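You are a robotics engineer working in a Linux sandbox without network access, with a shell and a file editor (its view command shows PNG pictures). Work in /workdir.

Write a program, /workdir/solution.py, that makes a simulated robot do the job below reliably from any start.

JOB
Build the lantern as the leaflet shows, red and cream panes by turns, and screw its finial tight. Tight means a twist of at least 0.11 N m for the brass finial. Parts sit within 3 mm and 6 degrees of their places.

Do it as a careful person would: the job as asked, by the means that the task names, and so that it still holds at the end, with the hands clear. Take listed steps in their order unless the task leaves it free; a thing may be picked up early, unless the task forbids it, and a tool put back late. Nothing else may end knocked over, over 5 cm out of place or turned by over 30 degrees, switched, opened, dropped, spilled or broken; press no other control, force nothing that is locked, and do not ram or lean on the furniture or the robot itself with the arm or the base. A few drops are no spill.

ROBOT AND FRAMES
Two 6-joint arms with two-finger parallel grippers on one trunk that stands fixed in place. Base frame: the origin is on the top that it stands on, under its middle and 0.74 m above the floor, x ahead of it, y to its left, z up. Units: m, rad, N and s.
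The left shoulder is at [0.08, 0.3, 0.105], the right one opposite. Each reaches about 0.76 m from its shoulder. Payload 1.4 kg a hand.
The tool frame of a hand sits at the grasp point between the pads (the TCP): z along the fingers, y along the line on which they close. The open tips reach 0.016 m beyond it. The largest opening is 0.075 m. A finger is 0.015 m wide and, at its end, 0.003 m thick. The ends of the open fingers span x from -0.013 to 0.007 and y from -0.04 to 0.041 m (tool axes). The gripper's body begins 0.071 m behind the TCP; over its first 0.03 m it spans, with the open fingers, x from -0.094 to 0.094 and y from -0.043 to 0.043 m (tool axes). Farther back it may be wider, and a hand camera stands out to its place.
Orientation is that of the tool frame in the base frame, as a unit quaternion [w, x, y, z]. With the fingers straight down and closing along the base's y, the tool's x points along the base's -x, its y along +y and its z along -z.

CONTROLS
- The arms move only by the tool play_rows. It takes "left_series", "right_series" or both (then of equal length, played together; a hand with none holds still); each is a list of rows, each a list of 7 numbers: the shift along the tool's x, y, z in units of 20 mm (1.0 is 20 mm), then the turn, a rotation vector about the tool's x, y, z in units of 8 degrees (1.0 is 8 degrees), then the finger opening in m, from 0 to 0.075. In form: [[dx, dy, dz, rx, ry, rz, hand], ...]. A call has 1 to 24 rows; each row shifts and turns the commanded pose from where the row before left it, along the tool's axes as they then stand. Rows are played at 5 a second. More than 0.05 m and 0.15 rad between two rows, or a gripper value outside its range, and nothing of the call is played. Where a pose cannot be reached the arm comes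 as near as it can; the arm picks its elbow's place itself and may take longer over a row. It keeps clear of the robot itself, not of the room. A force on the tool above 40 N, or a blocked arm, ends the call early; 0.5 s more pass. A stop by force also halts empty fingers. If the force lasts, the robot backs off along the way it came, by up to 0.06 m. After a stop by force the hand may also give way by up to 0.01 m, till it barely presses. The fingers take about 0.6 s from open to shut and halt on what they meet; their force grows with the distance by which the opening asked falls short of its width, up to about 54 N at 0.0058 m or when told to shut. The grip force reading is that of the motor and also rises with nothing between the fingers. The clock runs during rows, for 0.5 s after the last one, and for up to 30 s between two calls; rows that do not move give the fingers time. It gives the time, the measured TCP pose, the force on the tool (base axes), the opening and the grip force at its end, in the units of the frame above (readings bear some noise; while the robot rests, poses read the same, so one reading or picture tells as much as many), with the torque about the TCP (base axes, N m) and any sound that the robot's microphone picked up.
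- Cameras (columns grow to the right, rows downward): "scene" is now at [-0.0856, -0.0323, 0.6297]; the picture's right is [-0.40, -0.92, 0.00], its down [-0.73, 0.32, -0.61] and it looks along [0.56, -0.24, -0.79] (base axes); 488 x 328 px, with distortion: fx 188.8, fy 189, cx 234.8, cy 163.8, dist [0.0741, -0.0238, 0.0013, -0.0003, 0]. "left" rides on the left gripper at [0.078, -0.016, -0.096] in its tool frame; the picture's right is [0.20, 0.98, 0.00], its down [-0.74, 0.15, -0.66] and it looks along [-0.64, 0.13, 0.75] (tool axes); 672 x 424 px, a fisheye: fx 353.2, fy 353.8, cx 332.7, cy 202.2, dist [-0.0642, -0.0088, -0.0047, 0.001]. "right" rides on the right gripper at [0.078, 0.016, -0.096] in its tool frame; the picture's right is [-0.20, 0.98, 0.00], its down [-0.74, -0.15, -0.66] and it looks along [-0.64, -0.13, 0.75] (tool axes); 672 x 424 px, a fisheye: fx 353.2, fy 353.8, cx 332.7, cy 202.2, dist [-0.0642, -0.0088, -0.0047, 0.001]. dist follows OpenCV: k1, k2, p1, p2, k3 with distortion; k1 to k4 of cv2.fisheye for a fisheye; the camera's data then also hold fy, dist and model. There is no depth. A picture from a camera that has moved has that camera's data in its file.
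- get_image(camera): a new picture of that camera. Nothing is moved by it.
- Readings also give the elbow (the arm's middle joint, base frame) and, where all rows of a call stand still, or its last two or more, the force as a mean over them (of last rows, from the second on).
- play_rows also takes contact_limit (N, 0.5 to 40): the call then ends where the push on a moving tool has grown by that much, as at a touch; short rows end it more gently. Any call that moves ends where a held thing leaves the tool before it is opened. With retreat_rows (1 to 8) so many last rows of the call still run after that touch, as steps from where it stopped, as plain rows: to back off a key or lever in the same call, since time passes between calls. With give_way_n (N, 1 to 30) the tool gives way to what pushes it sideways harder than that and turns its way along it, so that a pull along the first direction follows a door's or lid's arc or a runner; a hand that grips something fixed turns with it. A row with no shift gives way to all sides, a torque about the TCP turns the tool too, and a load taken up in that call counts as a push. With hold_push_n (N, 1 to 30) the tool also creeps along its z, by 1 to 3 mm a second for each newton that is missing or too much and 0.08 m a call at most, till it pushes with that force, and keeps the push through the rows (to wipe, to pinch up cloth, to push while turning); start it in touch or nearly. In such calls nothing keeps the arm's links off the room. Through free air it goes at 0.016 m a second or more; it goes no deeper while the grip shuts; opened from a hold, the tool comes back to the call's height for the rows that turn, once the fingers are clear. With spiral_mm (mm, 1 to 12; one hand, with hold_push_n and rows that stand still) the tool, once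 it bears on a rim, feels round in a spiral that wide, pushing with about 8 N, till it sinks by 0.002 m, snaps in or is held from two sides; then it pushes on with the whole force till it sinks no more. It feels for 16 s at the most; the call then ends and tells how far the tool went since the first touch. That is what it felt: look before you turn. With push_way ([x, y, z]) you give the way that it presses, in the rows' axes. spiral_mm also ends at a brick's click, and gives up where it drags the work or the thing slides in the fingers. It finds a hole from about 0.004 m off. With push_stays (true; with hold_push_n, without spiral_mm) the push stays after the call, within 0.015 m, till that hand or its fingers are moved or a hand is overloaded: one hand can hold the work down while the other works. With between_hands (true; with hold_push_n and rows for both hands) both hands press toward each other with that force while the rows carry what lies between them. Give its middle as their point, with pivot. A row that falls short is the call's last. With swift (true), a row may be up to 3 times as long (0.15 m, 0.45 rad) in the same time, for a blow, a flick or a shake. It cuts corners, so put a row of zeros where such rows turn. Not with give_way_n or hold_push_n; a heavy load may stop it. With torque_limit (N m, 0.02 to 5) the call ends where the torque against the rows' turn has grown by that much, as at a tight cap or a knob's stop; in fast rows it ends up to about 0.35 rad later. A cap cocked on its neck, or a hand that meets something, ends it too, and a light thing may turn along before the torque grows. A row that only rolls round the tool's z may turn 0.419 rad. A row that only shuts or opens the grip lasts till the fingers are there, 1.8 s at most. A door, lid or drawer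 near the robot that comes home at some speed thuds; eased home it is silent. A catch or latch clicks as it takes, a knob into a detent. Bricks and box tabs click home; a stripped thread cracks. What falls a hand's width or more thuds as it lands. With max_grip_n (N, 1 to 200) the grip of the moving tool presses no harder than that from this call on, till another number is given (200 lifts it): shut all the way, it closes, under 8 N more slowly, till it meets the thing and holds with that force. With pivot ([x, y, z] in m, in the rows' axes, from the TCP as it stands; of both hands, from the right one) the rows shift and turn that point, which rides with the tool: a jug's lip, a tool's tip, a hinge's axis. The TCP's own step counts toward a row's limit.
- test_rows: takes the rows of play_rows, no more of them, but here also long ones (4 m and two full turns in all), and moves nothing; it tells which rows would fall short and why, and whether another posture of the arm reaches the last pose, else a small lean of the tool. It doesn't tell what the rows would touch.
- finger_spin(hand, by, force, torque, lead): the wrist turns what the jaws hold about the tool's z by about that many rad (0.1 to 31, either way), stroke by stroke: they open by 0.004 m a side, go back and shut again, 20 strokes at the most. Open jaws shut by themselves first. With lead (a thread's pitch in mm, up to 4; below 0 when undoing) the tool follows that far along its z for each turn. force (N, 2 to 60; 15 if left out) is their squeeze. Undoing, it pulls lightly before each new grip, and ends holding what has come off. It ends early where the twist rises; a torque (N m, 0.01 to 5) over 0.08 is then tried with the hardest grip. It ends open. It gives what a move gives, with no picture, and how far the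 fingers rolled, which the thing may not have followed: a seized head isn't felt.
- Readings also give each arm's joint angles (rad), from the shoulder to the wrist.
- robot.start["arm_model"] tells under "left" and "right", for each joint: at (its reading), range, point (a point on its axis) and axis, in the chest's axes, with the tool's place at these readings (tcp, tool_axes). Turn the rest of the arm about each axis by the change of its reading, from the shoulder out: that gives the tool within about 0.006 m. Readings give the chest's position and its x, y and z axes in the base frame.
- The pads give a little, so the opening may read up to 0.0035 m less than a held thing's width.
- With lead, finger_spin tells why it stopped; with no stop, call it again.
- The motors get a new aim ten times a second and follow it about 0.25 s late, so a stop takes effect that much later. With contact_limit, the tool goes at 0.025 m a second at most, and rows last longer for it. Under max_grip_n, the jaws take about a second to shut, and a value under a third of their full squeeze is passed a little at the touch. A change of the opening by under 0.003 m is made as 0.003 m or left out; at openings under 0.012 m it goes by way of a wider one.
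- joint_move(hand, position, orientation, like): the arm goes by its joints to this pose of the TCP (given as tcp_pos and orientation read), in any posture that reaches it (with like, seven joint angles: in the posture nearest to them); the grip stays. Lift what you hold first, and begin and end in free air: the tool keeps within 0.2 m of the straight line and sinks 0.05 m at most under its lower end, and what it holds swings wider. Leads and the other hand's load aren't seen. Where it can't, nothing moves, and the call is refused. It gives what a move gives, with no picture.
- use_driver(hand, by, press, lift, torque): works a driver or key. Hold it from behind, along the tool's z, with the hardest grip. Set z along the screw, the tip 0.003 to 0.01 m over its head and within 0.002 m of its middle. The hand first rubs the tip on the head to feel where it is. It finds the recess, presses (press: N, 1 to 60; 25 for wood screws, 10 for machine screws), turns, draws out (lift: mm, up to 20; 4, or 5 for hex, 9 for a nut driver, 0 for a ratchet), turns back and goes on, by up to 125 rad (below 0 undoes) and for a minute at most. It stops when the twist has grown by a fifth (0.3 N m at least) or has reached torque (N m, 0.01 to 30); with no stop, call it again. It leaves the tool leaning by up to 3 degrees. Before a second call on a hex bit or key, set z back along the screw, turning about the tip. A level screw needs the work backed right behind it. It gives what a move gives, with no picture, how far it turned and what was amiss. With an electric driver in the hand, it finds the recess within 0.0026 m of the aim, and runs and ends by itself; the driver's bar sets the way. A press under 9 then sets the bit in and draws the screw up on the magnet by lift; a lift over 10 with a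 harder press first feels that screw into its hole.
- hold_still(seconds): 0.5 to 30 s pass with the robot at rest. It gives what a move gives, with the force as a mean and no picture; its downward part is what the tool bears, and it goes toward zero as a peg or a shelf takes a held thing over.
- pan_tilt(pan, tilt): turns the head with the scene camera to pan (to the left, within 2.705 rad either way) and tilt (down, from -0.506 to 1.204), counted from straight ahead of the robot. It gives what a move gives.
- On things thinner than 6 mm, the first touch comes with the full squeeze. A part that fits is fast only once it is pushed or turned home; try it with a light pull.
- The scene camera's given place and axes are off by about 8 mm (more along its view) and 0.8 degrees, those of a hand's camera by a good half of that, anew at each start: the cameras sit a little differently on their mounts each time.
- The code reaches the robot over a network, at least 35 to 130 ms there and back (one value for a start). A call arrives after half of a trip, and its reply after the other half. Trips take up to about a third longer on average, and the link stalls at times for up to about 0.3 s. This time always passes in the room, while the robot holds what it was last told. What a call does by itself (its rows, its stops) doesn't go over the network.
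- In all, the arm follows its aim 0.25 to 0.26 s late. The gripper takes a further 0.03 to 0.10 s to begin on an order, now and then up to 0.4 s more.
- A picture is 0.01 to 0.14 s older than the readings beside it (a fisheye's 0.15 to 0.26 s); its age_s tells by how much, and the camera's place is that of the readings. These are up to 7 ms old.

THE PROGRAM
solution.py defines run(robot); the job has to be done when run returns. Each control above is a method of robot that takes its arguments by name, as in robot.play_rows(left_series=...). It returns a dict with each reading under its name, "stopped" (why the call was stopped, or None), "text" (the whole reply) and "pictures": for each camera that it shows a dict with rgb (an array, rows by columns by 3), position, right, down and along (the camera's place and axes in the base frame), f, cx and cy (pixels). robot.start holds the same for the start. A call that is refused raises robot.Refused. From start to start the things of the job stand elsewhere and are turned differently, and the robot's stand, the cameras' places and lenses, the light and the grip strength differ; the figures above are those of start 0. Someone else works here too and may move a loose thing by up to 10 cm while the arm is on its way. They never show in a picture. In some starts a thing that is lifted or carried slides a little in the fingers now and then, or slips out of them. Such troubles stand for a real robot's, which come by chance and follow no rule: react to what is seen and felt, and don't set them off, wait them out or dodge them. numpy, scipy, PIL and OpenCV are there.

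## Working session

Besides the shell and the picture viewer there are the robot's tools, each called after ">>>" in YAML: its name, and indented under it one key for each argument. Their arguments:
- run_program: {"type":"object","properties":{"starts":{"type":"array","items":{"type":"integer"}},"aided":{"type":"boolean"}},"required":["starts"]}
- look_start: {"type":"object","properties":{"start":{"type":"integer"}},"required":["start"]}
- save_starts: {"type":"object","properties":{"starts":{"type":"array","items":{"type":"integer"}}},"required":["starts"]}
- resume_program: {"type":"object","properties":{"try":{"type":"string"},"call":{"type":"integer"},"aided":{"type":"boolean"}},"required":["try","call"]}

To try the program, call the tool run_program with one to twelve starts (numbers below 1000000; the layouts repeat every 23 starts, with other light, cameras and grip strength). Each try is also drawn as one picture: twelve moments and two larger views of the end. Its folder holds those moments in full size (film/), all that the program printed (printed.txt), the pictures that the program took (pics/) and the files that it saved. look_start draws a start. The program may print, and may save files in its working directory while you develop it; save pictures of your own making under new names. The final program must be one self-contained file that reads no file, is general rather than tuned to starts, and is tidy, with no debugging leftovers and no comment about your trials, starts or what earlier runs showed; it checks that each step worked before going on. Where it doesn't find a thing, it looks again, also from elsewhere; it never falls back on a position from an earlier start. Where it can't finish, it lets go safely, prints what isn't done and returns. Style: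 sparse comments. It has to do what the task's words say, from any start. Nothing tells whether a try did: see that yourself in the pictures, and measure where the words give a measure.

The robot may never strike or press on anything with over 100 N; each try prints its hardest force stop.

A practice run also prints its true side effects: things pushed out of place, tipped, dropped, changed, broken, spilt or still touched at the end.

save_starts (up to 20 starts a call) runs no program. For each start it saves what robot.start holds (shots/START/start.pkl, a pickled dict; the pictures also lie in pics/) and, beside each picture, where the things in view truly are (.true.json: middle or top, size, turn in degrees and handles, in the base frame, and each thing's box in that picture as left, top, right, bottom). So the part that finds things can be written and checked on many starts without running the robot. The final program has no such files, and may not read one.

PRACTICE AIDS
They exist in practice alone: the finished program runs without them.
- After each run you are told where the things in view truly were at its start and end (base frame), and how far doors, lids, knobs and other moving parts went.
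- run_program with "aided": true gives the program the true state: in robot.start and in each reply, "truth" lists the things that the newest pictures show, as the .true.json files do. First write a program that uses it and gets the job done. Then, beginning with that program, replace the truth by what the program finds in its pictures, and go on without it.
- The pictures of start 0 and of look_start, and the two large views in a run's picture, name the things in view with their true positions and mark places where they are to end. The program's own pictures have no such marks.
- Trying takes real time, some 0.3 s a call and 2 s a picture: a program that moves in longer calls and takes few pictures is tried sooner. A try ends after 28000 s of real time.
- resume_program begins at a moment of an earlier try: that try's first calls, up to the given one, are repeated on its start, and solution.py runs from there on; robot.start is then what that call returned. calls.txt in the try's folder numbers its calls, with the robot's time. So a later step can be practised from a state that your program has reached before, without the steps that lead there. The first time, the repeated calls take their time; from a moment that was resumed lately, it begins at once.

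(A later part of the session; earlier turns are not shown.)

```bash
cd /workdir && cat src/e_find.py src/f_plan.py
```

```text
# ---------------------------------------------------------------- finding the parts

def spot_base(pic):
    """Finds the base by the wood inside its ring, in a picture whose pose may be degrees off."""
    eye, best = pic.pose[:3, 3], None
    _, _, stats, centres = cv2.connectedComponentsWithStats(
        ((pic.tint("wood") > 0.9) & (pic.blind == 0)).astype(np.uint8), connectivity=4)
    for centre, (_, _, w, h, area) in zip(centres[1:], stats[1:]):
        p = pic.on_level(centre, RING_TOP)
        size = max(w, h) / pic.f[0] * length(p - eye)
        if not 0.027 < size < 0.052 or area < 0.65 * w * h or min(w, h) < 12:
            continue
        poses = [flat(0, 0, yaw) @ pose(-Z * RING_TOP) for yaw in np.arange(0, 60, 3) * DEG]
        poses = [shifted(t, eye + (p - eye) * k) for k in np.arange(0.85, 1.16, 0.025) for t in poses]
        scores = np.concatenate([sweep(pic, BASE, poses[k::20], 3.0) for k in range(20)])
        k = int(scores.argmax())
        guess = poses[k % 13 * 20 + k // 13]
        f = fit(pic, BASE, guess, [0.012] * 3 + [0.06] * 3, (8, 6, 5, 4, 3, 3, 2, 2, 1.5))
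        if f.seen > 150 and f.match > 0.6 and (best is None or f.match > best.match):
            best = f
    return best


def same_turn(t, like, period=60 * DEG):
    """The pose of a symmetric part, numbered the way that is nearest to another."""
    d = heading((inv(like) @ t)[:3, 0])
    return t @ flat(0, 0, wrap(d, period) - d)


def camera_on_hand(side, pics):
    """The camera's pose in the tool's axes, as the fingers in pictures of the open hand show it."""
    views = []
    for pic in pics:
        view = copy.copy(pic)
        view.pose, view.blind = CAMERA[side], np.zeros_like(pic.blind)
        views.append(view)
    model = make_fingers(pics[0].width)
    steps = np.arange(-15, 15.1, 1.5) * MM
    poses = [pose(CAMERA[side][:3, :3] @ (a, b, c)) for a in steps for b in steps for c in (-0.01, 0, 0.01)]
    start = poses[int(sum(sweep(v, model, poses, 3.0, around=np.eye(4)) for v in views).argmax())]
    f = fit(views, model, np.eye(4), [0.006] * 3 + [0.012] * 3, (8, 6, 5, 4, 3, 2, 2), start=start)
    return [inv(f.pose) @ CAMERA[side]] if f.match > 0.4 else []


class TableMap:
    """What pictures say about the materials at each place over the table."""
    STEP, LOW, SIZE = 0.003, np.array([-0.08, -0.8]), (260, 370)

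    def __init__(self, pics):
        self.pics, self.levels = pics, {}
        self.grid = np.stack(np.meshgrid(*map(np.arange, self.SIZE), indexing="ij"), -1) * self.STEP + self.LOW

    def level(self, tint, z):
        if (tint, z) not in self.levels:
            points = np.dstack([self.grid, np.full(self.SIZE, z)]).astype(np.float32)
            total, weight = np.zeros(self.SIZE), np.full(self.SIZE, 0.5)
            for pic in self.pics:
                uv = pic.project(points)
                w = pic.usable(uv) / (((points - pic.pose[:3, 3]) ** 2).sum(-1) + 0.02)
                total += w * pic.sample(uv, pic.tint(tint))
                weight += w
            self.levels[tint, z] = (total / weight).astype(np.float32)
        return self.levels[tint, z]

    def mean(self, image, offsets):
        """At each place, the image's mean over points that lie so far from it."""
        cells = np.rint(np.asarray(offsets)[:, :2] / self.STEP).astype(int)
        reach = np.abs(cells).max()
        kernel = np.zeros((2 * reach + 1,) * 2, np.float32)
        np.add.at(kernel, tuple((cells + reach).T), 1 / len(cells))
        return cv2.filter2D(image, -1, kernel, borderType=cv2.BORDER_CONSTANT)

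    def spot(self, tint, z, inner, outer):
        image = self.level(tint, z)
        return self.mean(image, hoops(0, inner)) - self.mean(image, hoops(outer, outer + 0.012))

    def peaks(self, score, count, spacing, taken=(), least=0.1):
        score = np.where(np.linalg.norm(self.grid - shoulder("right")[:2], axis=-1) < 0.6, score, -1)
        for place, radius in taken:
            score[np.linalg.norm(self.grid - place[:2], axis=-1) < radius] = -1
        for _ in range(count):
            cell = np.unravel_index(score.argmax(), score.shape)
            if score[cell] < least:
                return
            yield self.grid[cell], cell
            score[np.linalg.norm(self.grid - self.grid[cell], axis=-1) < spacing] = -1

    def pattern(self, layers, count):
        """The best flat poses for (image, points, weight) layers that are the same after a half turn."""
        yaws = np.arange(-90, 90, 3) * DEG
        scores = np.array([sum(w * self.mean(image, points @ rot(Z * yaw)[:2, :2].T) for image, points, w in layers)
                           for yaw in yaws])
        return [flat(*p, yaws[scores[(slice(None),) + cell].argmax()])
                for p, cell in self.peaks(scores.max(0), count, 0.02)]


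def hoops(inner, outer):
    return np.array([r * bearing(a)[:2] for r in np.linspace(inner, outer, 5)
                     for a in np.linspace(0, 2 * np.pi, 1 + int(r / 0.0006), endpoint=False)])


def clearest(pics, model, t, others, count):
    merit = [len(outline(p, model, t, others)) / (0.15 + length(p.pose[:3, 3] - t[:3, 3])) for p in pics]
    return [pics[k] for k in np.argsort(merit)[::-1][:count] if merit[k] > 0]


def confirm(pics, model, guesses, spread, others=(), least=40, views=3, reach=2):
    """Fits a model in the clearest pictures, each from the best of some guesses; the best fit comes first."""
    found, steps = [], np.arange(-reach, reach + 1) * 0.0027
    shifts = np.array([pose((x, y, 0)) for x in steps for y in steps])
    for pic in clearest(pics, model, guesses[0], others, views):
        scores = [sweep(pic, model, shifts @ t, 2.5, others) for t in guesses]
        k, n = np.unravel_index(np.argmax(scores), np.shape(scores))
        f = fit(pic, model, shifts[n] @ guesses[k], spread, (5, 4, 3, 3, 2, 2, 1.5), others)
        if f.seen >= least:
            found.append((pic, f))
    return sorted(found, key=lambda s: -s[1].match * min(1.0, s[1].seen / (2.0 * least)))


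def best_of(candidates, enough, least, views=2):
    """The first candidate that surely fits, or else the one that fits best."""
    best, most = None, least
    for found in candidates:
        merit = np.mean([f.match for _, f in found[:views]] + [least] * (len(found) < views))
        if found and merit > most:
            best, most = found[0][1].pose, merit
        if most > enough:
            break
    return best


ON_TABLE = np.r_[8 * MM, 8 * MM, 2 * MM, 0.5 * DEG, 0.5 * DEG, 5 * DEG]
ON_ITS_SIDE = np.r_[2 * MM, 8 * MM, 8 * MM, 12 * DEG, 1.5 * DEG, 1 * DEG]
GIVE = np.r_[0.1 * MM, 0.2 * MM, 0.1 * MM, 0.3 * DEG, 0.05 * DEG, 0.4 * DEG]
SLID = np.r_[4 * MM, 0.2 * MM, 5 * MM, 0.1 * DEG, 6 * DEG, 0.1 * DEG]


def find_hexagon(table, model, others, taken):
    score = table.spot("wood", 0.02, 0.072, 0.105)
    return best_of((confirm(table.pics, model, [flat(*p, yaw * DEG) for yaw in range(0, 60, 4)], ON_TABLE, others, 100)
                    for p, _ in table.peaks(score, 6, 0.015, taken, 0.3)), 0.65, 0.4)


def find_candle(table, others, taken):
    score = table.spot("white", CANDLE_TOP, 0.017, 0.026) + table.spot("brass", 0.054, 0.004, 0.01)
    return best_of((confirm(table.pics, CANDLE, [flat(*p)], ON_TABLE, others, 35, reach=3)
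                    for p, _ in table.peaks(score, 8, 0.02, taken)), 0.75, 0.55)


def lying(place, yaw, radius, middle):
    """The pose of a round part on its side; its x points down."""
    return flat(*place[:2], yaw, radius) @ pose(r=rot(Y * 90 * DEG)) @ pose(-Z * middle)


def find_finial(table, others, taken):
    def poses(p):
        yield [lying(p, yaw * DEG, FINIAL_R, 0.014) for yaw in range(0, 360, 15)], ON_ITS_SIDE
        yield [flat(*p)], ON_TABLE

    score = table.spot("brass", 0.013, 0.009, 0.027)
    return best_of((confirm(table.pics, FINIAL, guesses, spread, others, 22, reach=5)
                    for p, _ in table.peaks(score, 10, 0.025, taken) for guesses, spread in poses(p)), 0.8, 0.62)


def find_post_rack(table):
    wood = sum(table.level("wood", z) for z in (0.06, 0.09, 0.12)) / 3
    layers = [(wood, np.vstack([t[:2, 3] + hoops(inner, outer) for t in POST_PLACES]), weight)
              for inner, outer, weight in ((0, 0.004, 1), (0.014, 0.022, -1))]
    return best_of((confirm(table.pics, POST_RACK, [t], ON_TABLE, (), 100) for t in table.pattern(layers, 4)), 0.6, 0.4)


def find_pane_rack(table):
    def bars(dx, ys):
        return np.array([t[:2, 3] + (x, y) for t in PANE_PLACES for x in dx for y in ys])

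    across = np.linspace(-0.024, 0.024, 17)
    wood, top = sum(table.level("wood", z) for z in (0.06, 0.09, 0.12)) / 3, table.level("wood", 0.132)
    layers = [(wood, bars([0], [-0.024, 0.024]), 1), (top, bars([0], across), 1),
              (top, bars([-0.02, 0.02], across), -1), (wood, bars([0], [-0.038, 0.038]), -1)]
    rack = best_of((confirm(table.pics, PANE_RACK, [t], ON_TABLE, (), 100, 5) for t in table.pattern(layers, 1)), 1.0, 0.3)
    if rack is None:
        return None

    def stands(k):
        poses = [rack @ PANE_PLACES[0] @ pose(X * 0.045 * k, rot(Y * a * DEG)) for a in range(-4, 5)]
        return sum(sweep(pic, ANY_PANE, poses, 2.5) for pic in table.pics).max()

    # The row fits nearly as well when it is off by one pane.
    return rack @ pose(X * 0.045 * (np.convolve([stands(k) for k in range(-1, 7)], np.ones(6), "valid").argmax() - 1))


def redness(pics, t, others):
    """How much of a pane's silk looks red."""
    shares = []
    for pic in pics:
        eye = apply(inv(t), pic.pose[:3, 3])
        points = apply(t, [[np.sign(eye[0]) * PANE[0] / 2, y, z] for y in (-0.012, 0, 0.012)
                           for z in np.linspace(0.03, 0.12, 10)])
        uv = pic.project(points)
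        ok = pic.usable(uv) & ~hidden(points, pic.pose[:3, 3], others, 0.004)
        if abs(eye[0]) > 0.2 * length(eye - 0.1 * Z):
            shares += list(pic.sample(uv, pic.tint("red"))[ok])
    return float(np.mean(shares)) if len(shares) > 5 else np.nan


class Pattern:
    """The look of a held pane's silk, which tells how it has slid since; its edges alone don't, seen edge on."""

    def __init__(self, pic, t):
        sides = np.r_[np.sign(apply(inv(t), pic.pose[:3, 3])[:2]), 1]
        across = [(PANE[0] / 2, y) for y in np.arange(-0.02, 0.025, 0.004)] + [(x, PANE[1] / 2) for x in (0.0015, 0)]
        self.points = np.array([(x, y, z) for x, y in across for z in np.arange(0.016, PANE[2], 0.0015)]) * sides
        self.shape = (len(across), len(self.points) // len(across), -1)
        uv = pic.project(apply(t, self.points))
        self.known, self.tones = pic.usable(uv), pic.sample(uv, self.tones_of(pic))

    @staticmethod
    def tones_of(pic):
        red, green, _ = np.moveaxis(np.log(pic.soft + 4), -1, 0)
        return np.dstack([red - green, 0.35 * green])

    def likeness(self, pic, tones, poses, shown):
        uv = pic.project_at(poses, self.points)
        weight = (pic.usable(uv) & shown).reshape(len(poses), *self.shape).astype(np.float32)
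        pair = pic.sample(uv, tones).reshape(len(poses), *self.shape), self.tones.reshape(self.shape)
        total = 0
        for axes in ((1, 2), 2):
            count = weight.sum(axes, keepdims=True) + 1e-6
            a, b = ((v - (v * weight).sum(axes, keepdims=True) / count) * weight for v in pair)
            total += (a * b).sum((1, 2, 3)) / np.sqrt((a * a).sum((1, 2, 3)) * (b * b).sum((1, 2, 3)) + 1e-9) / 2
        return total * ramp(weight.sum((1, 2, 3)) / shown.sum(), 0.3, 0.7)

    def follow(self, pic, t, others):
        """The pane's pose, where it is surely no longer t."""
        shown, tones = self.known & ~hidden(apply(t, self.points), pic.pose[:3, 3], others, 0.003), self.tones_of(pic)
        if shown.sum() < 0.8 * self.known.sum():
            return t
        poses = [narrow_down(lambda poses, *_: self.likeness(pic, tones, poses, shown), t, pic.tool, deviations, count)[0]
                 for deviations, count in ((GIVE, 60), (SLID + GIVE, 400))]
        stayed, slid = self.likeness(pic, tones, poses, shown)
        return poses[1] if slid > max(0.55, stayed + 0.03) else t


# ---------------------------------------------------------------- keeping clear

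@functools.lru_cache(64)
def hand_balls(opening):
    """Balls (x, y, z, radius) that outline the hand, in the tool's axes."""
    rows = []
    for s in (-1, 1):
        c = finger_corners(opening, s)
        for i in range(len(c)):
            count = 2 + int((FINGER_BACK - FINGER[i, 1]) / 0.014)
            rows += [strung(c[i, 0], c[i, 2], count), strung(c[i, 1], c[i, 3], count)]
            if i:
                rows += [strung(c[i - 1, k], c[i, k], n)[1:-1] for k, n in enumerate((3, 3, 6, 3))]
    rows += [strung((-0.084, y, -0.074), (0.002, y, -0.074), 5, 0.012) for y in np.linspace(-0.04, 0.04, 5)]
    rows += [strung((-0.01, 0, -0.1), (0.07, 0.016, -0.1), 5, 0.007), [[0.083, 0.016, -0.1, 0.019]],
             strung((-0.044, 0, -0.11), (-0.044, 0, -0.17), 3, 0.038)]
    return np.vstack(rows)


def beside(balls, a, b):
    """The least distance of balls from a line between two points."""
    t = np.clip((balls[:, :3] - a) @ (b - a) / length(b - a) ** 2, 0, 1)
    return float((np.linalg.norm(balls[:, :3] - a - np.outer(t, b - a), axis=1) - balls[:, 3]).min())


class Room:
    """Convex solids on the table, and what the hand carries."""

    def __init__(self, arm, solids, load=None, opening=None):
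        solids = [np.array([[0, 0, 1.0, 0]])] + list(solids)
        self.arm, self.stand, self.planes = arm, arm.stand(), np.vstack(solids).astype(np.float32)
        self.firsts = np.cumsum([0] + [len(s) for s in solids[:-1]])
        self.balls = hand_balls(round(arm.opening if opening is None else opening, 3)) * [1, SIGN[arm.side], 1, 1]
        if load is not None:
            self.balls = np.vstack([self.balls, load])

    def gaps(self, balls, table=True):
        d = self.planes[:, :3] @ balls[:, :3].T.astype(np.float32) - self.planes[:, 3:]
        return np.maximum.reduceat(d, self.firsts)[0 if table else 1:].min(0) - balls[:, 3]

    def clearance(self, q):
        t, p, _ = chain(self.arm.side, self.arm.links(q))
        hand = moved_balls(self.balls, self.stand @ t)
        p = apply(self.stand, p)
        limbs = [strung(p[1], p[2], 8, 0.034)[2:], strung(p[2], p[3], 8, 0.036), strung(p[3], p[4], 3, 0.04)]
        own = min(beside(hand, p[1], p[2]), beside(hand, p[0] * [1, 1, 0], p[0] + 0.02 * Z)) - 0.046
        return min(float(self.gaps(np.vstack([hand] + limbs)).min()), own)

    def route(self, start, goal, margin=0.018):
        """Motor angles that lead from start to goal, or None."""
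        ends = [(q, min(self.clearance(q), margin) - 0.002) for q in (start, goal)]

        def free(a, b):
            t, span = 0.0, apart(a, b)
            while t < 1:
                q = a + (b - a) * t
                spare = self.clearance(q) - min([margin] + [c + 0.12 * apart(q, e) for e, c in ends])
                if spare < 0:
                    return False
                t += max(spare, 0.008) / (span + 1e-9)
            return True

        if free(start, goal):
            return [goal]
        rng = np.random.default_rng(0)
        trees = [[(start, None)], [(goal, None)]]
        for n in range(1200):
            q = self.sample(rng, start, goal, n)
            if q is None:
                continue
            joined = []
            for tree in trees:
                near = sorted(tree, key=lambda node: apart(node[0], q))[:3]
                parent = next((node for node in near if free(node[0], q)), None)
                if parent is not None:
                    tree.append((q, parent))
                    joined.append(tree[-1])
            if len(joined) == 2:
                return shortened(lineage(joined[0])[::-1] + lineage(joined[1])[1:], free)[1:]
        return None

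    def sample(self, rng, start, goal, n):
        t = self.arm.tool_at(start + (goal - start) * np.clip(rng.uniform(-0.4, 1.4), 0, 1))
        wide = min(1.0, 0.3 + n / 100)
        p = t[:3, 3] + wide * np.r_[rng.normal(0, 0.07, 2), rng.uniform(-0.02, 0.2)]
        t = pose(p, rot(bearing(bearing_from(self.arm.side, p) - 90 * DEG) * rng.uniform(-5, 45) * DEG * wide)
                 @ rot(Z * rng.normal(0, 0.6 * wide)) @ t[:3, :3])
        q, room = self.arm.motors(t)
        return q if room > 0.02 and self.clearance(q) > 0.004 else None


def apart(a, b):
    """At most how far any point of the hand moves between two sets of motor angles."""
    return length((a - b) * [0.5, 0.5, 0.5, 0.4, 0.35, 0.15])


def lineage(node):
    return [node[0]] + (lineage(node[1]) if node[1] is not None else [])


def shortened(path, free):
    for _ in range(2):
        path = [q for a, b in zip(path, path[1:]) for q in (a, (a + b) / 2)] + path[-1:]
        out, i = [path[0]], 0
        while i < len(path) - 1:
            i = next((k for k in range(len(path) - 1, i + 1, -1) if free(path[i], path[k])), i + 1)
            out.append(path[i])
        path = out
    return path


def eased(arm, tool):
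    """The tool pose, leaned as little as the joints need to get there."""
    axis = bearing(bearing_from(arm.side, tool[:3, 3]) - 90 * DEG)
    leaned = [turned(tool, axis * a * DEG, tool[:3, 3]) for a in (0, 2, -2, 4, -4, 6, -6, 8, 10, 12, 14, 16)]
    return next((t for t in leaned if arm.motors(t)[1] > 0.02), tool)


def views_of(arm, point, distances):
    """Tool poses from which the camera sees a point in the open part of its picture."""
    around = bearing_from(arm.side, point)
    ray = arm.mount()[:3, :3] @ unit([0, -0.22, 1])
    for yaw, tilt, out, distance in itertools.product(range(-100, 101, 20), (-20, -5, 10, 25), (0, 10, 20), distances):
        r = rot(bearing(around - 90 * DEG) * out * DEG) @ hand_axes(around + yaw * DEG, tilt * DEG)
        yield pose(point - r @ (arm.mount()[:3, 3] + ray * distance), r)
```

```bash
cd /workdir && cat src/g_work.py src/h_hand.py
```

```text
# ---------------------------------------------------------------- the workplace

class Part:
    """A loose part with its pose, or one that sits on a host."""

    def __init__(self, name, model, t=None, host=None):
        self.name, self.model = name, model
        self.leave(t, host)

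    def leave(self, t, host=None):
        self.place, self.host, self.astray = t, host, False

    @property
    def pose(self):
        return placed(self.place, self.host)

    def solids(self):
        return [moved_solid(s, self.pose) for s in self.model.solids]


class Lost(Trouble):
    """A part is not where it was."""

    def __init__(self, part):
        super().__init__(f"the {part.name} is not where it was")
        part.astray = True


def placed(t, host):
    return t if host is None else host.pose @ t


def level(t):
    return flat(t[0, 3], t[1, 3], heading(t[:3, 0]))


def found(t, name):
    if t is None:
        raise Trouble(f"the {name} is not to be seen")
    return t


def reaching(side, radius, around, z, yaw=0, tilt=0, out=0):
    """A tool pose by its radius and bearing from the shoulder; angles in degrees."""
    p = shoulder(side) * [1, 1, 0] + bearing(around * DEG) * radius + z * Z
    return pose(p, rot(bearing((around - 90) * DEG) * out * DEG) @ hand_axes((around + yaw) * DEG, tilt * DEG))


SURVEY = ([(0.15, a, 0.195, 0, 14) for a in (-50, -15, 20, 55)]
          + [(0.25, a, 0.205, -80, 0, 15) for a in (55, 20, -15)] + [(0.25, a, 0.205, 80, 0, 15) for a in (-15, -50, -85)]
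          + [(0.36, a, 0.205, 80, 0, 20) for a in (-50, -20, 15)])
ROUGH = np.r_[[6 * MM] * 3, [1.2 * DEG] * 3]
WIDE = (8, 6, 5, 4, 3, 2, 2, 1.5)


class Workplace:
    """Knows where everything is, and moves a hand among it."""

    def __init__(self, robot):
        self.arm, self.other = Arm(robot, "right"), Arm(robot, "left")
        self.base, self.roof = Part("base", BASE), Part("roof", ROOF)
        self.candle, self.finial = Part("candle", CANDLE), Part("finial", FINIAL)
        self.rack, self.post_rack = Part("pane rack", PANE_RACK), Part("post rack", POST_RACK)
        self.parts, self.posts, self.panes, self.fixed = [], [], [], []
        self.held = self.in_hand = None
        self.offsets = itertools.cycle((0, 12, -12, 6, -6))

    def solids(self, *without):
        return self.fixed + self.other.bulk() + [s for p in self.parts if p not in without
                                                 and self.held not in (p, p.host or p) for s in p.solids()]

    def built(self):
        return [p for p in self.parts if self.base in (p, p.host)]

    def racked(self):
        return [p for p in self.panes if p.host is self.rack and p is not self.held]

    def lantern(self):
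        """A model of the base with what is built on it."""
        m = Model().include(BASE, np.eye(4))
        for part in self.parts:
            if part.host is self.base and part.name in ("post", "roof"):
                m.include(part.model, part.place)
            elif part.host is self.base:
                m.solids += [moved_solid(s, part.place) for s in part.model.solids]
        return m

    def covers(self, pic, *without):
        """The solids that may hide something in a picture."""
        carried = self.held is not None and self.held not in without
        return self.solids(*without) + ([moved_solid(s, pic.tool @ self.in_hand) for s in self.held.model.solids]
                                        if carried else [])

    def room(self, *without, opening=None):
        load = None if self.held is None else moved_balls(self.held.model.balls, self.in_hand)
        return Room(self.arm, self.solids(*without), load, opening)

    def way_to(self, tool):
        room, (goal, spare) = self.room(), self.arm.motors(tool)
        return spare > -0.005 and (room.route(self.arm.q, goal, 0.018 + self.arm.doubt) or room.route(self.arm.q, goal, 0.009))

    def travel(self, tool):
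        path = self.way_to(tool)
        if not path:
            raise Trouble("no free way for the hand")
        if not self.arm.follow([q for q in path for _ in range(2)][:-1]):
            self.arm.play([])
            self.check_grip()
            raise Trouble("the hand was stopped on its way")

    def check_grip(self):
        if self.held is not None and self.arm.width < 0.002:
            part, self.held, self.arm.load = self.held, None, 0.0
            part.leave(self.arm.tool @ self.in_hand)
            raise Lost(part)

    def open_to(self, opening):
        """Sets the empty fingers, once nothing stands in their way."""
        rooms = [self.room(opening=o) for o in np.linspace(self.arm.opening, opening, 4)]
        for _ in range(5):
            if min(room.clearance(self.arm.q) for room in rooms) < min(0.005, rooms[0].clearance(self.arm.q)) - MM:
                self.arm.slide(eased(self.arm, shifted(self.arm.tool, Z * 0.015)), rest=0)
        self.arm.opening = opening

    def viewpoints(self, point, count, distances, without):
        """Free tool poses that show a point from different sides."""
        room, others, options, chosen = self.room(), self.solids(*without), [], []
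        for t in views_of(self.arm, point, distances):
            q, spare = self.arm.motors(t)
            eye = (t @ self.arm.mount())[:3, 3]
            if spare > 0.03 and room.clearance(q) > 0.02 and not hidden(point[None], eye, others, 0.004)[0]:
                options.append((t, q, unit(eye - point)))
        while options and len(chosen) < count:
            best = max(options, key=lambda o: min([length(o[2] - c[2]) for c in chosen] + [9])
                       - 0.1 * apart(o[1], self.arm.q))
            chosen.append(best)
            options = [o for o in options if length(o[2] - best[2]) > 0.15]
        return [t for t, _, _ in sorted(chosen, key=lambda c: c[1][5])]

    def pictures_of(self, point, count, distances=(0.16, 0.2), without=()):
        pics = []
        for t in self.viewpoints(point, count, distances, without):
            self.travel(t)
            pics.append(self.arm.picture())
        return pics

    def rise(self):
        """Takes both hands up from where they start, and the left one aside."""
        for arm in (self.other, self.arm):
            p = arm.tool[:3, 3]
            around = bearing_from(arm.side, p) / DEG
            arm.slide(reaching(arm.side, radius_from(arm.side, p) - 0.02, around, 0.165, 0, 8), rest=0)
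            aside = 40 if arm.side == "left" else around
            arm.follow([arm.motors(reaching(arm.side, 0.24, aside, 0.225, 0, 19))[0]], rest=0)

    def look_round(self):
        """Pictures of the whole table from above, each time from other places."""
        pics, offset = [], next(self.offsets)
        for radius, around, *rest in SURVEY:
            tool = eased(self.arm, reaching("right", radius, around + offset, *rest))
            q = self.arm.motors(tool)[0]
            if not self.fixed:
                self.arm.follow([q])
            elif self.room().clearance(q) > 0.012 and self.way_to(tool):
                self.travel(tool)
            else:
                continue
            pics.append(self.arm.picture(18 if self.arm.doubt else 6))
            if self.held is not None:
                blind_out(pics[-1], moved_balls(self.held.model.balls, pics[-1].tool @ self.in_hand))
        return pics

    def sightings(self, pics, part, others=()):
        fits = [(p, fit(p, part.model, part.pose, ROUGH, WIDE, others)) for p in pics]
        return [(p, f) for p, f in fits if f.seen > 120 and f.match > 0.55]

    def survey(self):
        """Finds all parts, and learns the arm's errors from how base and roof look from different sides."""
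        arm, pics = self.arm, self.look_round()
        fingers = camera_on_hand("right", pics[:6])
        if fingers:
            arm.errors[MOUNT] = gap(CAMERA["right"], fingers[0])

        def adjust(*sightings):
            found(sightings[0] or None, "base")
            places = calibrate(arm, [seen for seen in sightings if seen], fingers)
            for part, t in zip((self.base, self.roof), places):
                part.leave(t)
            for p in pics:
                arm.place(p)

        for pic in pics:
            arm.place(pic, 8)
        base, loose = self.base, [self.roof, self.candle, self.finial]
        adjust([(p, f) for p in pics for f in [spot_base(p)] if f])
        adjust(self.sightings(pics, base))
        table = TableMap(pics)
        self.list_racks(table, [base])
        for part in loose:
            part.leave(found(self.seek(part, table), part.name))
            self.parts.append(part)
        pics += self.pictures_of(apply(base.pose, 0.025 * Z), 5, (0.19,), [base])
        if fit(pics[-1], BASE, base.pose, ROUGH, WIDE, self.solids(base)).match < 0.35:
            raise Lost(base)
        for _ in range(2):
            adjust(*(self.sightings(pics, p, self.solids(p)) for p in (base, self.roof)))
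        self.list_racks(TableMap(pics), [base] + loose)

    def list_racks(self, table, loose):
        posts, panes = level(found(find_post_rack(table), "post rack")), level(found(find_pane_rack(table), "pane rack"))
        self.post_rack.leave(posts)
        self.rack.leave(panes)
        self.posts = sorted((Part("post", POST, posts @ t) for t in POST_PLACES), key=lambda p: p.pose[:2, 3] @ (0.3, 1))
        self.panes = sorted((Part("pane", RED, t, self.rack) for t in PANE_PLACES), key=lambda p: p.pose[0, 3])
        self.parts = loose + self.posts + self.panes
        self.fixed = [moved_solid(POST_RACK.solids[-1], posts), moved_solid(PANE_RACK.solids[-1], panes),
                      box_solid((0, -1, -0.1), (0.3, 1, 0.5), pose(X * (self.panes[-1].pose[0, 3] + 0.062), rot(Y * 15 * DEG))),
                      box_solid((0.12, posts[1, 3] + 0.1, 0), (1, 1, 0.07)),
                      box_solid((-0.075, -0.045, 0), (0.015, 0.045, 0.7))]
        reds = np.array([redness(table.pics, p.pose, self.solids(p)) for p in self.panes])
        if np.isnan(reds).any() or np.sort(reds)[3] - np.sort(reds)[2] < 0.15:
            raise Trouble("red and cream panes can't be told apart")
        for k in np.argsort(reds)[:3]:
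            self.panes[k].model = CREAM

    def seek(self, part, table):
        """Searches the table for a part."""
        near = [p for p in (self.base, self.roof) if p is not part and p is not self.held and p in self.parts]
        if part is self.base:
            taken = [(p.pose[:3, 3], 0.14) for p in near if p.host is None]
            t = find_hexagon(table, self.lantern(), self.solids(*self.built()), taken)
            return t if t is None else same_turn(t, part.pose)
        others = self.solids(part)
        if part is self.roof:
            return find_hexagon(table, ROOF, others, [(self.base.pose[:3, 3], 0.14)])
        if part is self.candle:
            return find_candle(table, others, [])
        if part is self.finial:
            return find_finial(table, others, [(self.base.pose[:3, 3], 0.09)])
        return None

    def locate(self, part, table, places):
        """Looks for a part at the (pose, host) places where it may well be, and then all over the table."""
        model, own = (self.lantern(), self.built()) if part is self.base else (part.model, [part])
        for t, host in places:
            seen = best_of([confirm(table.pics, model, [placed(t, host)], ROUGH / 3, self.solids(*own), 20)], 1.0, 0.5)
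            if seen is not None:
                return part.leave(seen if host is None else t, host)
        part.leave(found(self.seek(part, table), part.name))


# ---------------------------------------------------------------- picking and placing

def spin(a):
    return flat(0, 0, a * DEG)


def hold(height, tilt, back=0.0, yaw=0.0):
    """A tool pose in a part's axes; angles in degrees."""
    return spin(yaw) @ pose((-back, 0, height), hand_axes(0, tilt * DEG))


class Grasp:
    """How a sort of part is gripped and seated.

    holds are (cost, tool pose) choices, makeshifts those that only serve to put the part down another way,
    spins the turns that leave it the same, depth how far it goes into its seat, and play how far off it
    may land there, across the fingers and along them.
    """

    def __init__(self, holds, spins, width, opening, force, depth, play, spread, weight=0.0, makeshifts=()):
        self.holds, self.makeshifts, self.spins = holds, makeshifts, [spin(a) for a in spins]
        self.width, self.opening, self.force = width, opening, force
        self.depth, self.play, self.spread, self.weight = depth, np.array(play), spread, weight


ROUND = range(0, 360, 15)
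GRASPS = {
    "base": Grasp([(abs(t - 4) / 20, hold(0.0378, t)) for t in (-4, 4, 12)], ROUND,
                  0.0462, 0.062, 40, 0.012, (0, 0), ON_TABLE, 5.0),
    "candle": Grasp([(abs(t - 8) / 20, hold(0.04, t)) for t in (-8, 0, 8, 16, 24)], ROUND,
                    0.038, 0.06, 20, 0.009, (1.2 * MM, 1.2 * MM), ON_TABLE),
    "post": Grasp([(abs(t - 10) / 20, hold(0.133, t)) for t in (2, 6, 10, 14, 18, 22, 26)], ROUND,
                  0.0126, 0.032, 45, 0.012, (1.6 * MM, 1.6 * MM), np.r_[3 * MM, 3 * MM, MM, DEG, DEG, DEG]),
    "pane": Grasp([(abs(t - 10) / 20 + 60 * (h - 0.114), hold(h, t, 0.016 - t * 0.0005, 90))
                   for t in (0, 5, 10, 15, 20, 25) for h in (0.114, 0.122)], (0, 180),
                  0.005, 0.032, 50, 0.013, (0.6 * MM, 1.1 * MM), np.r_[3 * MM, 3 * MM, MM, 0.3 * DEG, 2 * DEG, 1.5 * DEG],
                  makeshifts=[(10 * (0.11 - h), hold(h, t, 0.004, 90)) for t in (10, 20) for h in (0.106, 0.096, 0.086)]),
    "roof": Grasp([(abs(t - 20) / 20, hold(0.056, t, 0, yaw)) for t in (14, 20, 26, 32) for yaw in (0, 15, 30, 45)],
                  range(0, 360, 60), 0.0296, 0.05, 50, 0.012, (1.5 * MM, 1.5 * MM), ON_TABLE, 2.0),
    "finial": Grasp([(abs(t - 52) / 20, hold(0.017, t, 0.008)) for t in (34, 40, 46, 52, 58, 64)], ROUND,
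                    0.0248, 0.048, 30, 0.0035, (0.9 * MM, 0.9 * MM), ON_ITS_SIDE,
                    makeshifts=[(0, hold(0.014, 90, 0.008) @ spin(roll)) for roll in (0, 180)]),
}


def squeezed(in_hand, by_faces):
    """A part's pose in the tool's axes, once the pads have centred it."""
    x, _, z = in_hand[:3, :3].T
    t = turned(in_hand, swing(x, Y * np.sign(x[1])) if by_faces else swing(z, z * [1, 0, 1]), np.zeros(3))
    return shifted(t, -Y * t[1, 3])


def between_pads(in_hand, wobble):
    """The covariance of a held part's pose; it slides and turns mostly in the pads' plane."""
    root = spread_at(np.eye(4), [1.5 * MM, 0.6 * MM, 1.5 * MM, wobble, DEG, wobble], in_hand)
    return root @ root.T


class Search:
    """Where a seat may lie from where it was seen, given the taps that missed it."""
    STEP = 0.2 * MM

    def __init__(self, play):
        steps = np.arange(-30, 31) * self.STEP
        self.grid, self.play = np.stack(np.meshgrid(steps, steps, indexing="ij"), -1), play
        far = ((self.grid / [0.7 * MM, 1.2 * MM]) ** 2).sum(-1)
        self.odds = np.exp(-far / 2) + 0.05 * np.exp(-far / 12)

    def hits(self, at):
        return 0.85 * np.exp(-0.7 * (((self.grid - at) / self.play) ** 2).sum(-1) ** 2)

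    def missed(self, at):
        self.odds *= 1 - self.hits(at)

    def best(self):
        merit = cv2.filter2D(self.odds, -1, self.hits(0.0), borderType=cv2.BORDER_CONSTANT)
        return self.grid[np.unravel_index(merit.argmax(), merit.shape)]


def way_out(arm, tool):
    return [eased(arm, shifted(tool, Z * h)) for h in (0.012, 0.024, 0.036)]


def strain(room, tools):
    """How near tool poses come to the arm's limits and to other things; infinite where they fail."""
    solved = [room.arm.motors(t) for t in tools]
    spare = min(s for _, s in solved)
    if spare < 0.005:
        return np.inf
    clear = min(room.clearance(q) for q, _ in solved)
    if clear < 0.0015:
        return np.inf
    q = solved[0][0]
    return (max(0.0, 0.05 / spare - 0.5) + max(0.0, 0.008 / clear - 0.7) + 0.1 * abs(q[5])
            + 2 * max(0.0, 62 * DEG - q[2]))


def easiest(options, strain_of):
    """Of (cost, option) pairs, the least sum of cost and strain, and its option."""
    best = (np.inf, None)
    for cost, option in sorted(options, key=lambda o: o[0]):
        if cost >= best[0]:
            break
        best = min(best, (cost + strain_of(option), option), key=lambda b: b[0])
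    return best


def effort(room, shut, tool, depth):
    """The strain of coming to a part with open fingers, and of lifting it out of its fit with shut ones."""
    near = strain(room, [tool, shifted(tool, Z * (depth + 0.005))])
    return near if np.isinf(near) else near + 0.5 * (strain(room, way_out(room.arm, tool)) + strain(shut, [tool]))
```

```bash
cd /workdir && cat src/i_build.py
```

```text
NEARBY = np.r_[2 * MM, 2 * MM, 1.2 * MM, 0.3 * DEG, 0.3 * DEG, 0.6 * DEG]
SWAY = np.r_[2 * MM, 2 * MM, MM, 0.4 * DEG, 0.4 * DEG, 1.5 * DEG]
ORIGIN = np.zeros(3)


class Hand(Workplace):
    """Takes parts and seats them."""

    def __init__(self, robot):
        super().__init__(robot)
        self.pattern = None

    def best_spin(self, part, t, g):
        """The least effort of holding a part at a pose, and the turn of it that gives this."""
        grasp = GRASPS[part.name]
        room, shut = (Room(self.arm, self.solids(part), None, o) for o in (grasp.opening, grasp.width))
        return easiest([(0, s) for s in grasp.spins], lambda s: effort(room, shut, t @ s @ g, grasp.depth))

    def hold_for(self, part, target, holds=None, start=None):
        """The least effort of bringing a part to a target, and the hold that gives it."""
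        def both_ends(g):
            cost = self.best_spin(part, part.pose if start is None else start, g)[0]
            return cost if np.isinf(cost) else cost + self.best_spin(part, target, g)[0]

        return easiest(GRASPS[part.name].holds if holds is None else holds, both_ends)

    def best_hold(self, part, target, holds=None):
        g = self.hold_for(part, target, holds)[1]
        if g is None:
            raise Trouble(f"the hand can't get at the {part.name}")
        return self.best_spin(part, part.pose, g)[1] @ g

    def see(self, part):
        """Looks at a part once more, or at the rack or the lantern that it sits in."""
        pic = self.arm.picture()
        if part.host in (self.base, self.rack):
            return self.see_host(part.host, pic)
        f = fit(pic, part.model, part.pose, GRASPS[part.name].spread, WIDE, self.covers(pic, part))
        if f.match < 0.3:
            raise Lost(part)
        part.leave(f.pose)

    def see_rack(self, pic):
        model = make_pane_rack([(p.model, p.place) for p in self.racked()])
        f = fit(pic, model, level(self.rack.pose), NEARBY, WIDE, self.covers(pic, *self.racked()))
        if f.seen > 40 and f.match > 0.3:
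            self.rack.leave(f.pose)

    def see_lantern(self, pic):
        f = fit(pic, self.lantern(), level(self.base.pose), NEARBY, WIDE, self.covers(pic, *self.built()))
        if f.seen > 40 and f.match < 0.32:
            raise Lost(self.base)
        if f.seen > 40:
            self.base.leave(f.pose)

    def see_roof(self, pic):
        f = fit(pic, ROOF, self.roof.pose, SWAY, WIDE, self.covers(pic, *self.built()))
        if f.seen < 40 or f.match < 0.32:
            raise Lost(self.roof)
        self.roof.leave(inv(self.base.pose) @ f.pose, self.base)

    def see_host(self, host, pic):
        if host is not None:
            {self.roof: self.see_roof, self.base: self.see_lantern, self.rack: self.see_rack}[host](pic)

    def see_held(self, pic, least=0.0):
        """Finds how the part lies in the fingers, and how far it has slid; less than least doesn't count."""
        part, pic = self.held, between_fingers(pic)
        now = t = pic.tool @ self.in_hand
        others = self.solids() + [s for p in self.parts if p.host is part for s in p.solids()]
        if self.pattern is not None:
            now = self.pattern.follow(pic, t, others)
        else:
            f = fit(pic, part.model, t, between_pads(self.in_hand, 0.03 * DEG), WIDE, others)
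            f = fit(pic, part.model, t, between_pads(self.in_hand, 0.2 * DEG), (1.5, 1.5), others, f.pose)
            far = hunt(pic, part.model, t, pic.tool, SLID, others, 1000)
            f = far if far.match > f.match + 0.08 else f
            if f.seen > 20 and f.match > 0.3:
                now = f.pose
        slid = length(gap(t, now)[:3])
        if slid > least:
            self.in_hand = inv(pic.tool) @ now
        return slid

    def approach(self, part, g):
        """Brings the open fingers round a part."""
        arm = self.arm
        self.open_to(GRASPS[part.name].opening)
        self.travel(way_out(arm, part.pose @ g)[-1])
        self.see(part)
        arm.sync()
        way_in = way_out(arm, part.pose @ g)[1::-1] + [shifted(part.pose @ g, Z * 0.001)]
        if not arm.follow([arm.motors(t)[0] for t in way_in], pace=0.25, rest=0):
            raise Lost(part)
        arm.steer(ORIGIN, (part.pose @ g)[:3, 3], [MM, 1.2 * MM, 1.5 * MM])

    def take(self, part, g):
        arm, grasp = self.arm, GRASPS[part.name]
        self.approach(part, g)
        arm.play([], rest=2)
        self.see(part)
        if abs(arm.grip(0, max_grip_n=grasp.force, rest=6) - grasp.width) > 0.003:
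            arm.grip(grasp.opening)
            raise Lost(part)
        self.held, self.in_hand = part, squeezed(inv(arm.tool) @ part.pose, part.name == "pane")
        self.pattern = Pattern(between_fingers(arm.picture()), arm.tool @ self.in_hand) if part.name == "pane" else None
        self.lift(grasp)

    def lift(self, grasp):
        self.arm.load = grasp.weight
        self.arm.slide(shifted(self.arm.tool, Z * (grasp.depth + 0.006)), step=0.004, pace=0.15)
        self.check_grip()
        if self.pattern is None:
            self.see_held(self.arm.picture())

    def let_go(self, t, host=None):
        arm, grasp = self.arm, GRASPS[self.held.name]
        arm.load = 0.0
        arm.relax()
        if self.held.name == "pane":
            # A pane that still rocks would fall against the side of its slot.
            arm.grip(0.011, rest=40)
        else:
            arm.grip(grasp.width + 0.004, rest=6)
        arm.grip(grasp.opening - 0.004, rest=2)
        self.held.leave(t, host)
        self.held = None
        self.lift_hand()

    def lift_hand(self):
        self.arm.follow([self.arm.motors(t)[0] for t in way_out(self.arm, self.arm.tool)], pace=0.3)

    def set_down(self, t, host=None):
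        """Puts what the hand holds on the table, or in its rack."""
        arm = self.arm
        if self.held.name in ("post", "pane"):
            return self.put(t, host)
        self.travel(shifted(t @ inv(self.in_hand), Z * 0.018))
        self.check_grip()
        if self.see_held(arm.picture(), 1.5 * MM) > 0.003:
            self.travel(shifted(t @ inv(self.in_hand), Z * 0.018))
        arm.slide(shifted(t @ inv(self.in_hand), Z * 0.002), step=0.004, pace=0.15, rest=0)
        arm.lower(self.in_hand[:3, 3], t[2, 3] - 0.006)
        self.let_go(arm.tool @ self.in_hand)

    def put_back(self):
        self.set_down(self.held.place, self.held.host)

    def over(self, seat, host, height, aside=ORIGIN):
        """The tool pose that holds the part over the mouth of its seat."""
        return shifted(placed(seat, host) @ inv(self.in_hand), Z * (GRASPS[self.held.name].depth + height) + aside)

    def look(self, host):
        self.check_grip()
        pic = self.arm.picture()
        if self.held is not self.roof:
            self.see_host(host, pic)
        return self.see_held(pic, 1.5 * MM)

    def bring(self, seat, host):
        """Carries the part to just before its seat; gives the seat, turned as the hand likes it."""
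        part = self.held
        for _ in range(3):
            turn = self.best_spin(part, placed(seat, host), inv(self.in_hand))[1]
            if turn is None:
                if seat is not part.place:
                    self.put_back()
                raise Trouble(f"the {part.name} lies awry in the fingers")
            turned_seat, aside = seat @ turn, 0.008 * Z
            if part.name == "pane" and host is self.base:
                outwards = unit(host.pose[:3, :3] @ seat[:3, 3] * [1, 1, 0])
                aside = outwards * (0.026 - 0.008 * outwards @ self.over(turned_seat, host, 0)[:3, 1])
            self.travel(eased(self.arm, self.over(turned_seat, host, 0.005, aside)))
            if self.look(host) < 0.003:
                break
        return turned_seat

    def tap(self, seat, host, search):
        """Taps the part on its seat a few times, each at the likeliest place; true once it has sunk in."""
        arm, part, grasp = self.arm, self.held, GRASPS[self.held.name]
        across = unit(self.over(seat, host, 0)[:3, 1] * [1, 1, 0])
        axes = np.array([across, np.cross(Z, across)])

        def rim():
            return placed(seat, host)[:3, 3] + Z * grasp.depth

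        def foot():
            return apply(arm.tool, self.in_hand[:3, 3]) - rim()

        def aim(aside):
            goal = rim() + aside + 0.0035 * arm.arc(rim())
            return arm.steer(self.in_hand[:3, 3], goal, np.r_[grasp.play / 2, 1.6 * MM])

        arm.sync()
        for count in range(5):
            aside = search.best() @ axes
            arm.slide(self.over(seat, host, 0.004, aside), pace=0.15, rest=0)
            if part is self.roof:
                arm.settle(self.over(seat, host, 0.0035, aside))
            if count == 0:
                aim(aside)
                arm.play([], rest=2)
                if self.look(host) > 0.004:
                    return False
            self.check_grip()
            if not aim(aside) and length(foot()[:2] - aside[:2]) > 0.002:
                return False
            here = foot()
            if arm.lower(self.in_hand[:3, 3], rim()[2] - min(0.005, 0.6 * grasp.depth)) and length(foot()[:2]) < 0.007:
                self.check_grip()
                if part is self.finial:
                    return True
                arm.slide(self.over(seat, host, -0.001 - grasp.depth, foot() * [1, 1, 0]), step=0.002, pace=0.08, rest=0)
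                arm.lower(self.in_hand[:3, 3], rim()[2] - grasp.depth - 0.003)
                if foot()[2] < -0.55 * grasp.depth:
                    return True
                arm.slide(self.over(seat, host, 0.002, foot() * [1, 1, 0]), step=0.002, pace=0.15, rest=0)
            search.missed(axes @ (here - arm.arc(rim()) * here[2]))
        return False

    def put(self, seat, host):
        """Brings what the hand holds into its seat on a host."""
        arm, part, grip = self.arm, self.held, None
        for _ in range(7):
            turned_seat = self.bring(seat, host)
            if self.in_hand is not grip:
                grip, search = self.in_hand, Search(GRASPS[part.name].play)
            before, sunk = arm.tool, False
            try:
                sunk = self.tap(turned_seat, host, search)
            finally:
                if not sunk:
                    arm.slide(shifted(arm.tool, Z * 0.003), pace=0.15, rest=0)
                    arm.slide(before, pace=0.15, rest=0)
            if sunk:
                self.check_grip()
                self.let_go(turned_seat, host)
                return self.see_host(host, arm.picture())
        raise Trouble(f"the {part.name} doesn't go in")

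    def stations(self, part):
        """(cost, (pose, host)) choices of free places where a part may be put down to be taken anew."""
        now, room = part.pose[:3, 3], Room(self.arm, self.solids(part))
        if part.name in ("post", "pane"):
            berths = ([(t, self.rack) for t in PANE_PLACES] if part.name == "pane"
                      else [(self.post_rack.pose @ t, None) for t in POST_PLACES])
            return [(0, berth) for berth in berths
                    if all(length(gap(placed(*berth), p.pose)[:3]) > 0.012 for p in self.posts + self.panes)]
        options = []
        for radius, around, yaw in itertools.product(np.arange(0.2, 0.38, 0.03), range(-80, 40, 8), (-80, 80)):
            p = shoulder("right") + radius * bearing(around * DEG)
            t = lying(p, (around + yaw) * DEG, FINIAL_R, 0.014) if part is self.finial else flat(*p[:2])
            if room.gaps(moved_balls(part.model.balls, t), table=False).min() > 0.03:
                options.append((20 * length((p - now)[:2]), (t, None)))
        return options

    def fetch(self, part, target):
        """Takes a part so that it can be brought to a target; it may have to be put down another way first."""
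        if np.isinf(self.hold_for(part, target)[0]):
            holds = GRASPS[part.name].makeshifts
            station = easiest(self.stations(part), lambda s: self.hold_for(part, placed(*s), holds)[0]
                              + self.hold_for(part, target, start=placed(*s))[0])[1]
            if station is None:
                raise Trouble(f"the hand can't get at the {part.name}")
            self.take(part, self.best_hold(part, placed(*station), holds))
            self.set_down(*station)
        self.take(part, self.best_hold(part, target))


class Builder(Hand):
    def handy_place(self):
        """A free place for the base at which the hand reaches all its seats with ease."""
        now, options = level(self.base.pose), []
        room = Room(self.arm, self.solids(self.base, self.candle))
        for radius, around in itertools.product(np.arange(0.23, 0.305, 0.01), np.arange(-40, 50, 2) * DEG):
            t = same_turn(flat(*(shoulder("right") + radius * bearing(around))[:2], around), now)
            clear = room.gaps(moved_balls(BASE.balls, t), table=False).min()
            options.append((abs(radius - 0.27) + 0.1 * length(gap(now, t)[:3]) + 3 * max(0.0, 0.03 - clear)
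                            + max(0.0, 0.22 - length(gap(t, self.roof.pose)[:2])), t))
        return min(options, key=lambda o: o[0])[1]

    def draw_base_near(self):
        target = self.handy_place()
        d = gap(level(self.base.pose), target)
        if self.held is None and (length(d[:3]) > 0.015 or abs(d[5]) > 6 * DEG):
            self.take(self.base, self.best_hold(self.base, target))
        if self.held is self.base:
            self.set_down(target)
            self.base.leave(level(self.base.pose))
            self.see(self.base)

    def install(self, part, seat):
        if self.held not in (None, part):
            self.put_back()
        if part is self.roof and self.held is None:
            g = self.best_hold(part, self.base.pose @ seat)
            self.open_to(OPEN)
            self.travel(shifted(self.base.pose @ seat @ self.best_spin(part, self.base.pose @ seat, g)[1] @ g, Z * 0.016))
            self.see_lantern(self.arm.picture())
        if self.held is None:
            self.fetch(part, self.base.pose @ seat)
        self.put(seat, self.base)

    def fill(self, parts, seats):
        """Puts those of some like parts that are still loose into the seats that are still empty, far ones first."""
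        for seat in sorted(seats, key=lambda t: -radius_from("right", (self.base.pose @ t)[:3, 3])):
            if not any(p.host is self.base and length(gap(p.place, seat)[:3]) < 0.01 for p in parts):
                self.install(min((p for p in parts if p.host is not self.base), key=lambda p: p is not self.held), seat)

    def slants(self):
        """How far each pane leans in its slot, as seen from above the others."""
        angles, votes = np.arange(-5, 5.1, 0.25) * DEG, {pane: [] for pane in self.panes}
        self.open_to(GRASPS["pane"].opening)
        above = [way_out(self.arm, pane.pose @ self.best_hold(pane, pane.pose))[-1] for pane in self.panes]
        for tool in sorted(above, key=lambda t: self.arm.motors(t)[0][5]):
            self.travel(tool)
            pic = self.arm.picture()
            self.see_lantern(pic)
            for pane in self.panes:
                poses = [pane.pose @ pose(r=rot(Y * a)) for a in angles]
                scores = sweep(pic, pane.model, poses, 1.5, self.solids(pane), tag=SILK)
                if scores.max() > 0.55 and length((tool - pane.pose)[:2, 3]) > 0.03:
                    votes[pane].append(angles[scores.argmax()])
        for pane in self.panes:
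            if not votes[pane]:
                raise Lost(pane)
        return [np.median(votes[pane]) for pane in self.panes]

    def straighten_panes(self):
        for _ in range(8):
            leaning = [pane for pane, slant in zip(self.panes, self.slants()) if abs(slant) > 1.4 * DEG]
            if not leaning:
                return
            for pane in leaning:
                self.approach(pane, self.best_hold(pane, pane.pose))
                self.arm.grip(0, max_grip_n=10, rest=8)
                self.held = pane
                self.let_go(pane.place, self.base)

    def build_frame(self):
        self.fill([self.candle], [pose(Z * FLOOR)])
        if not any(p.host is self.base for p in self.posts) and self.held in (None, self.base):
            self.draw_base_near()
        self.fill(self.posts, [socket_place(k) for k in range(6)])
        for model, first in ((RED, 0), (CREAM, 1)):
            self.fill([p for p in self.panes if p.model is model], [slot_place(k) for k in range(first, 6, 2)])
        if self.roof.host is None and self.held is None:
            self.straighten_panes()
        self.fill([self.roof], [pose(Z * ROOF_Z)])
```

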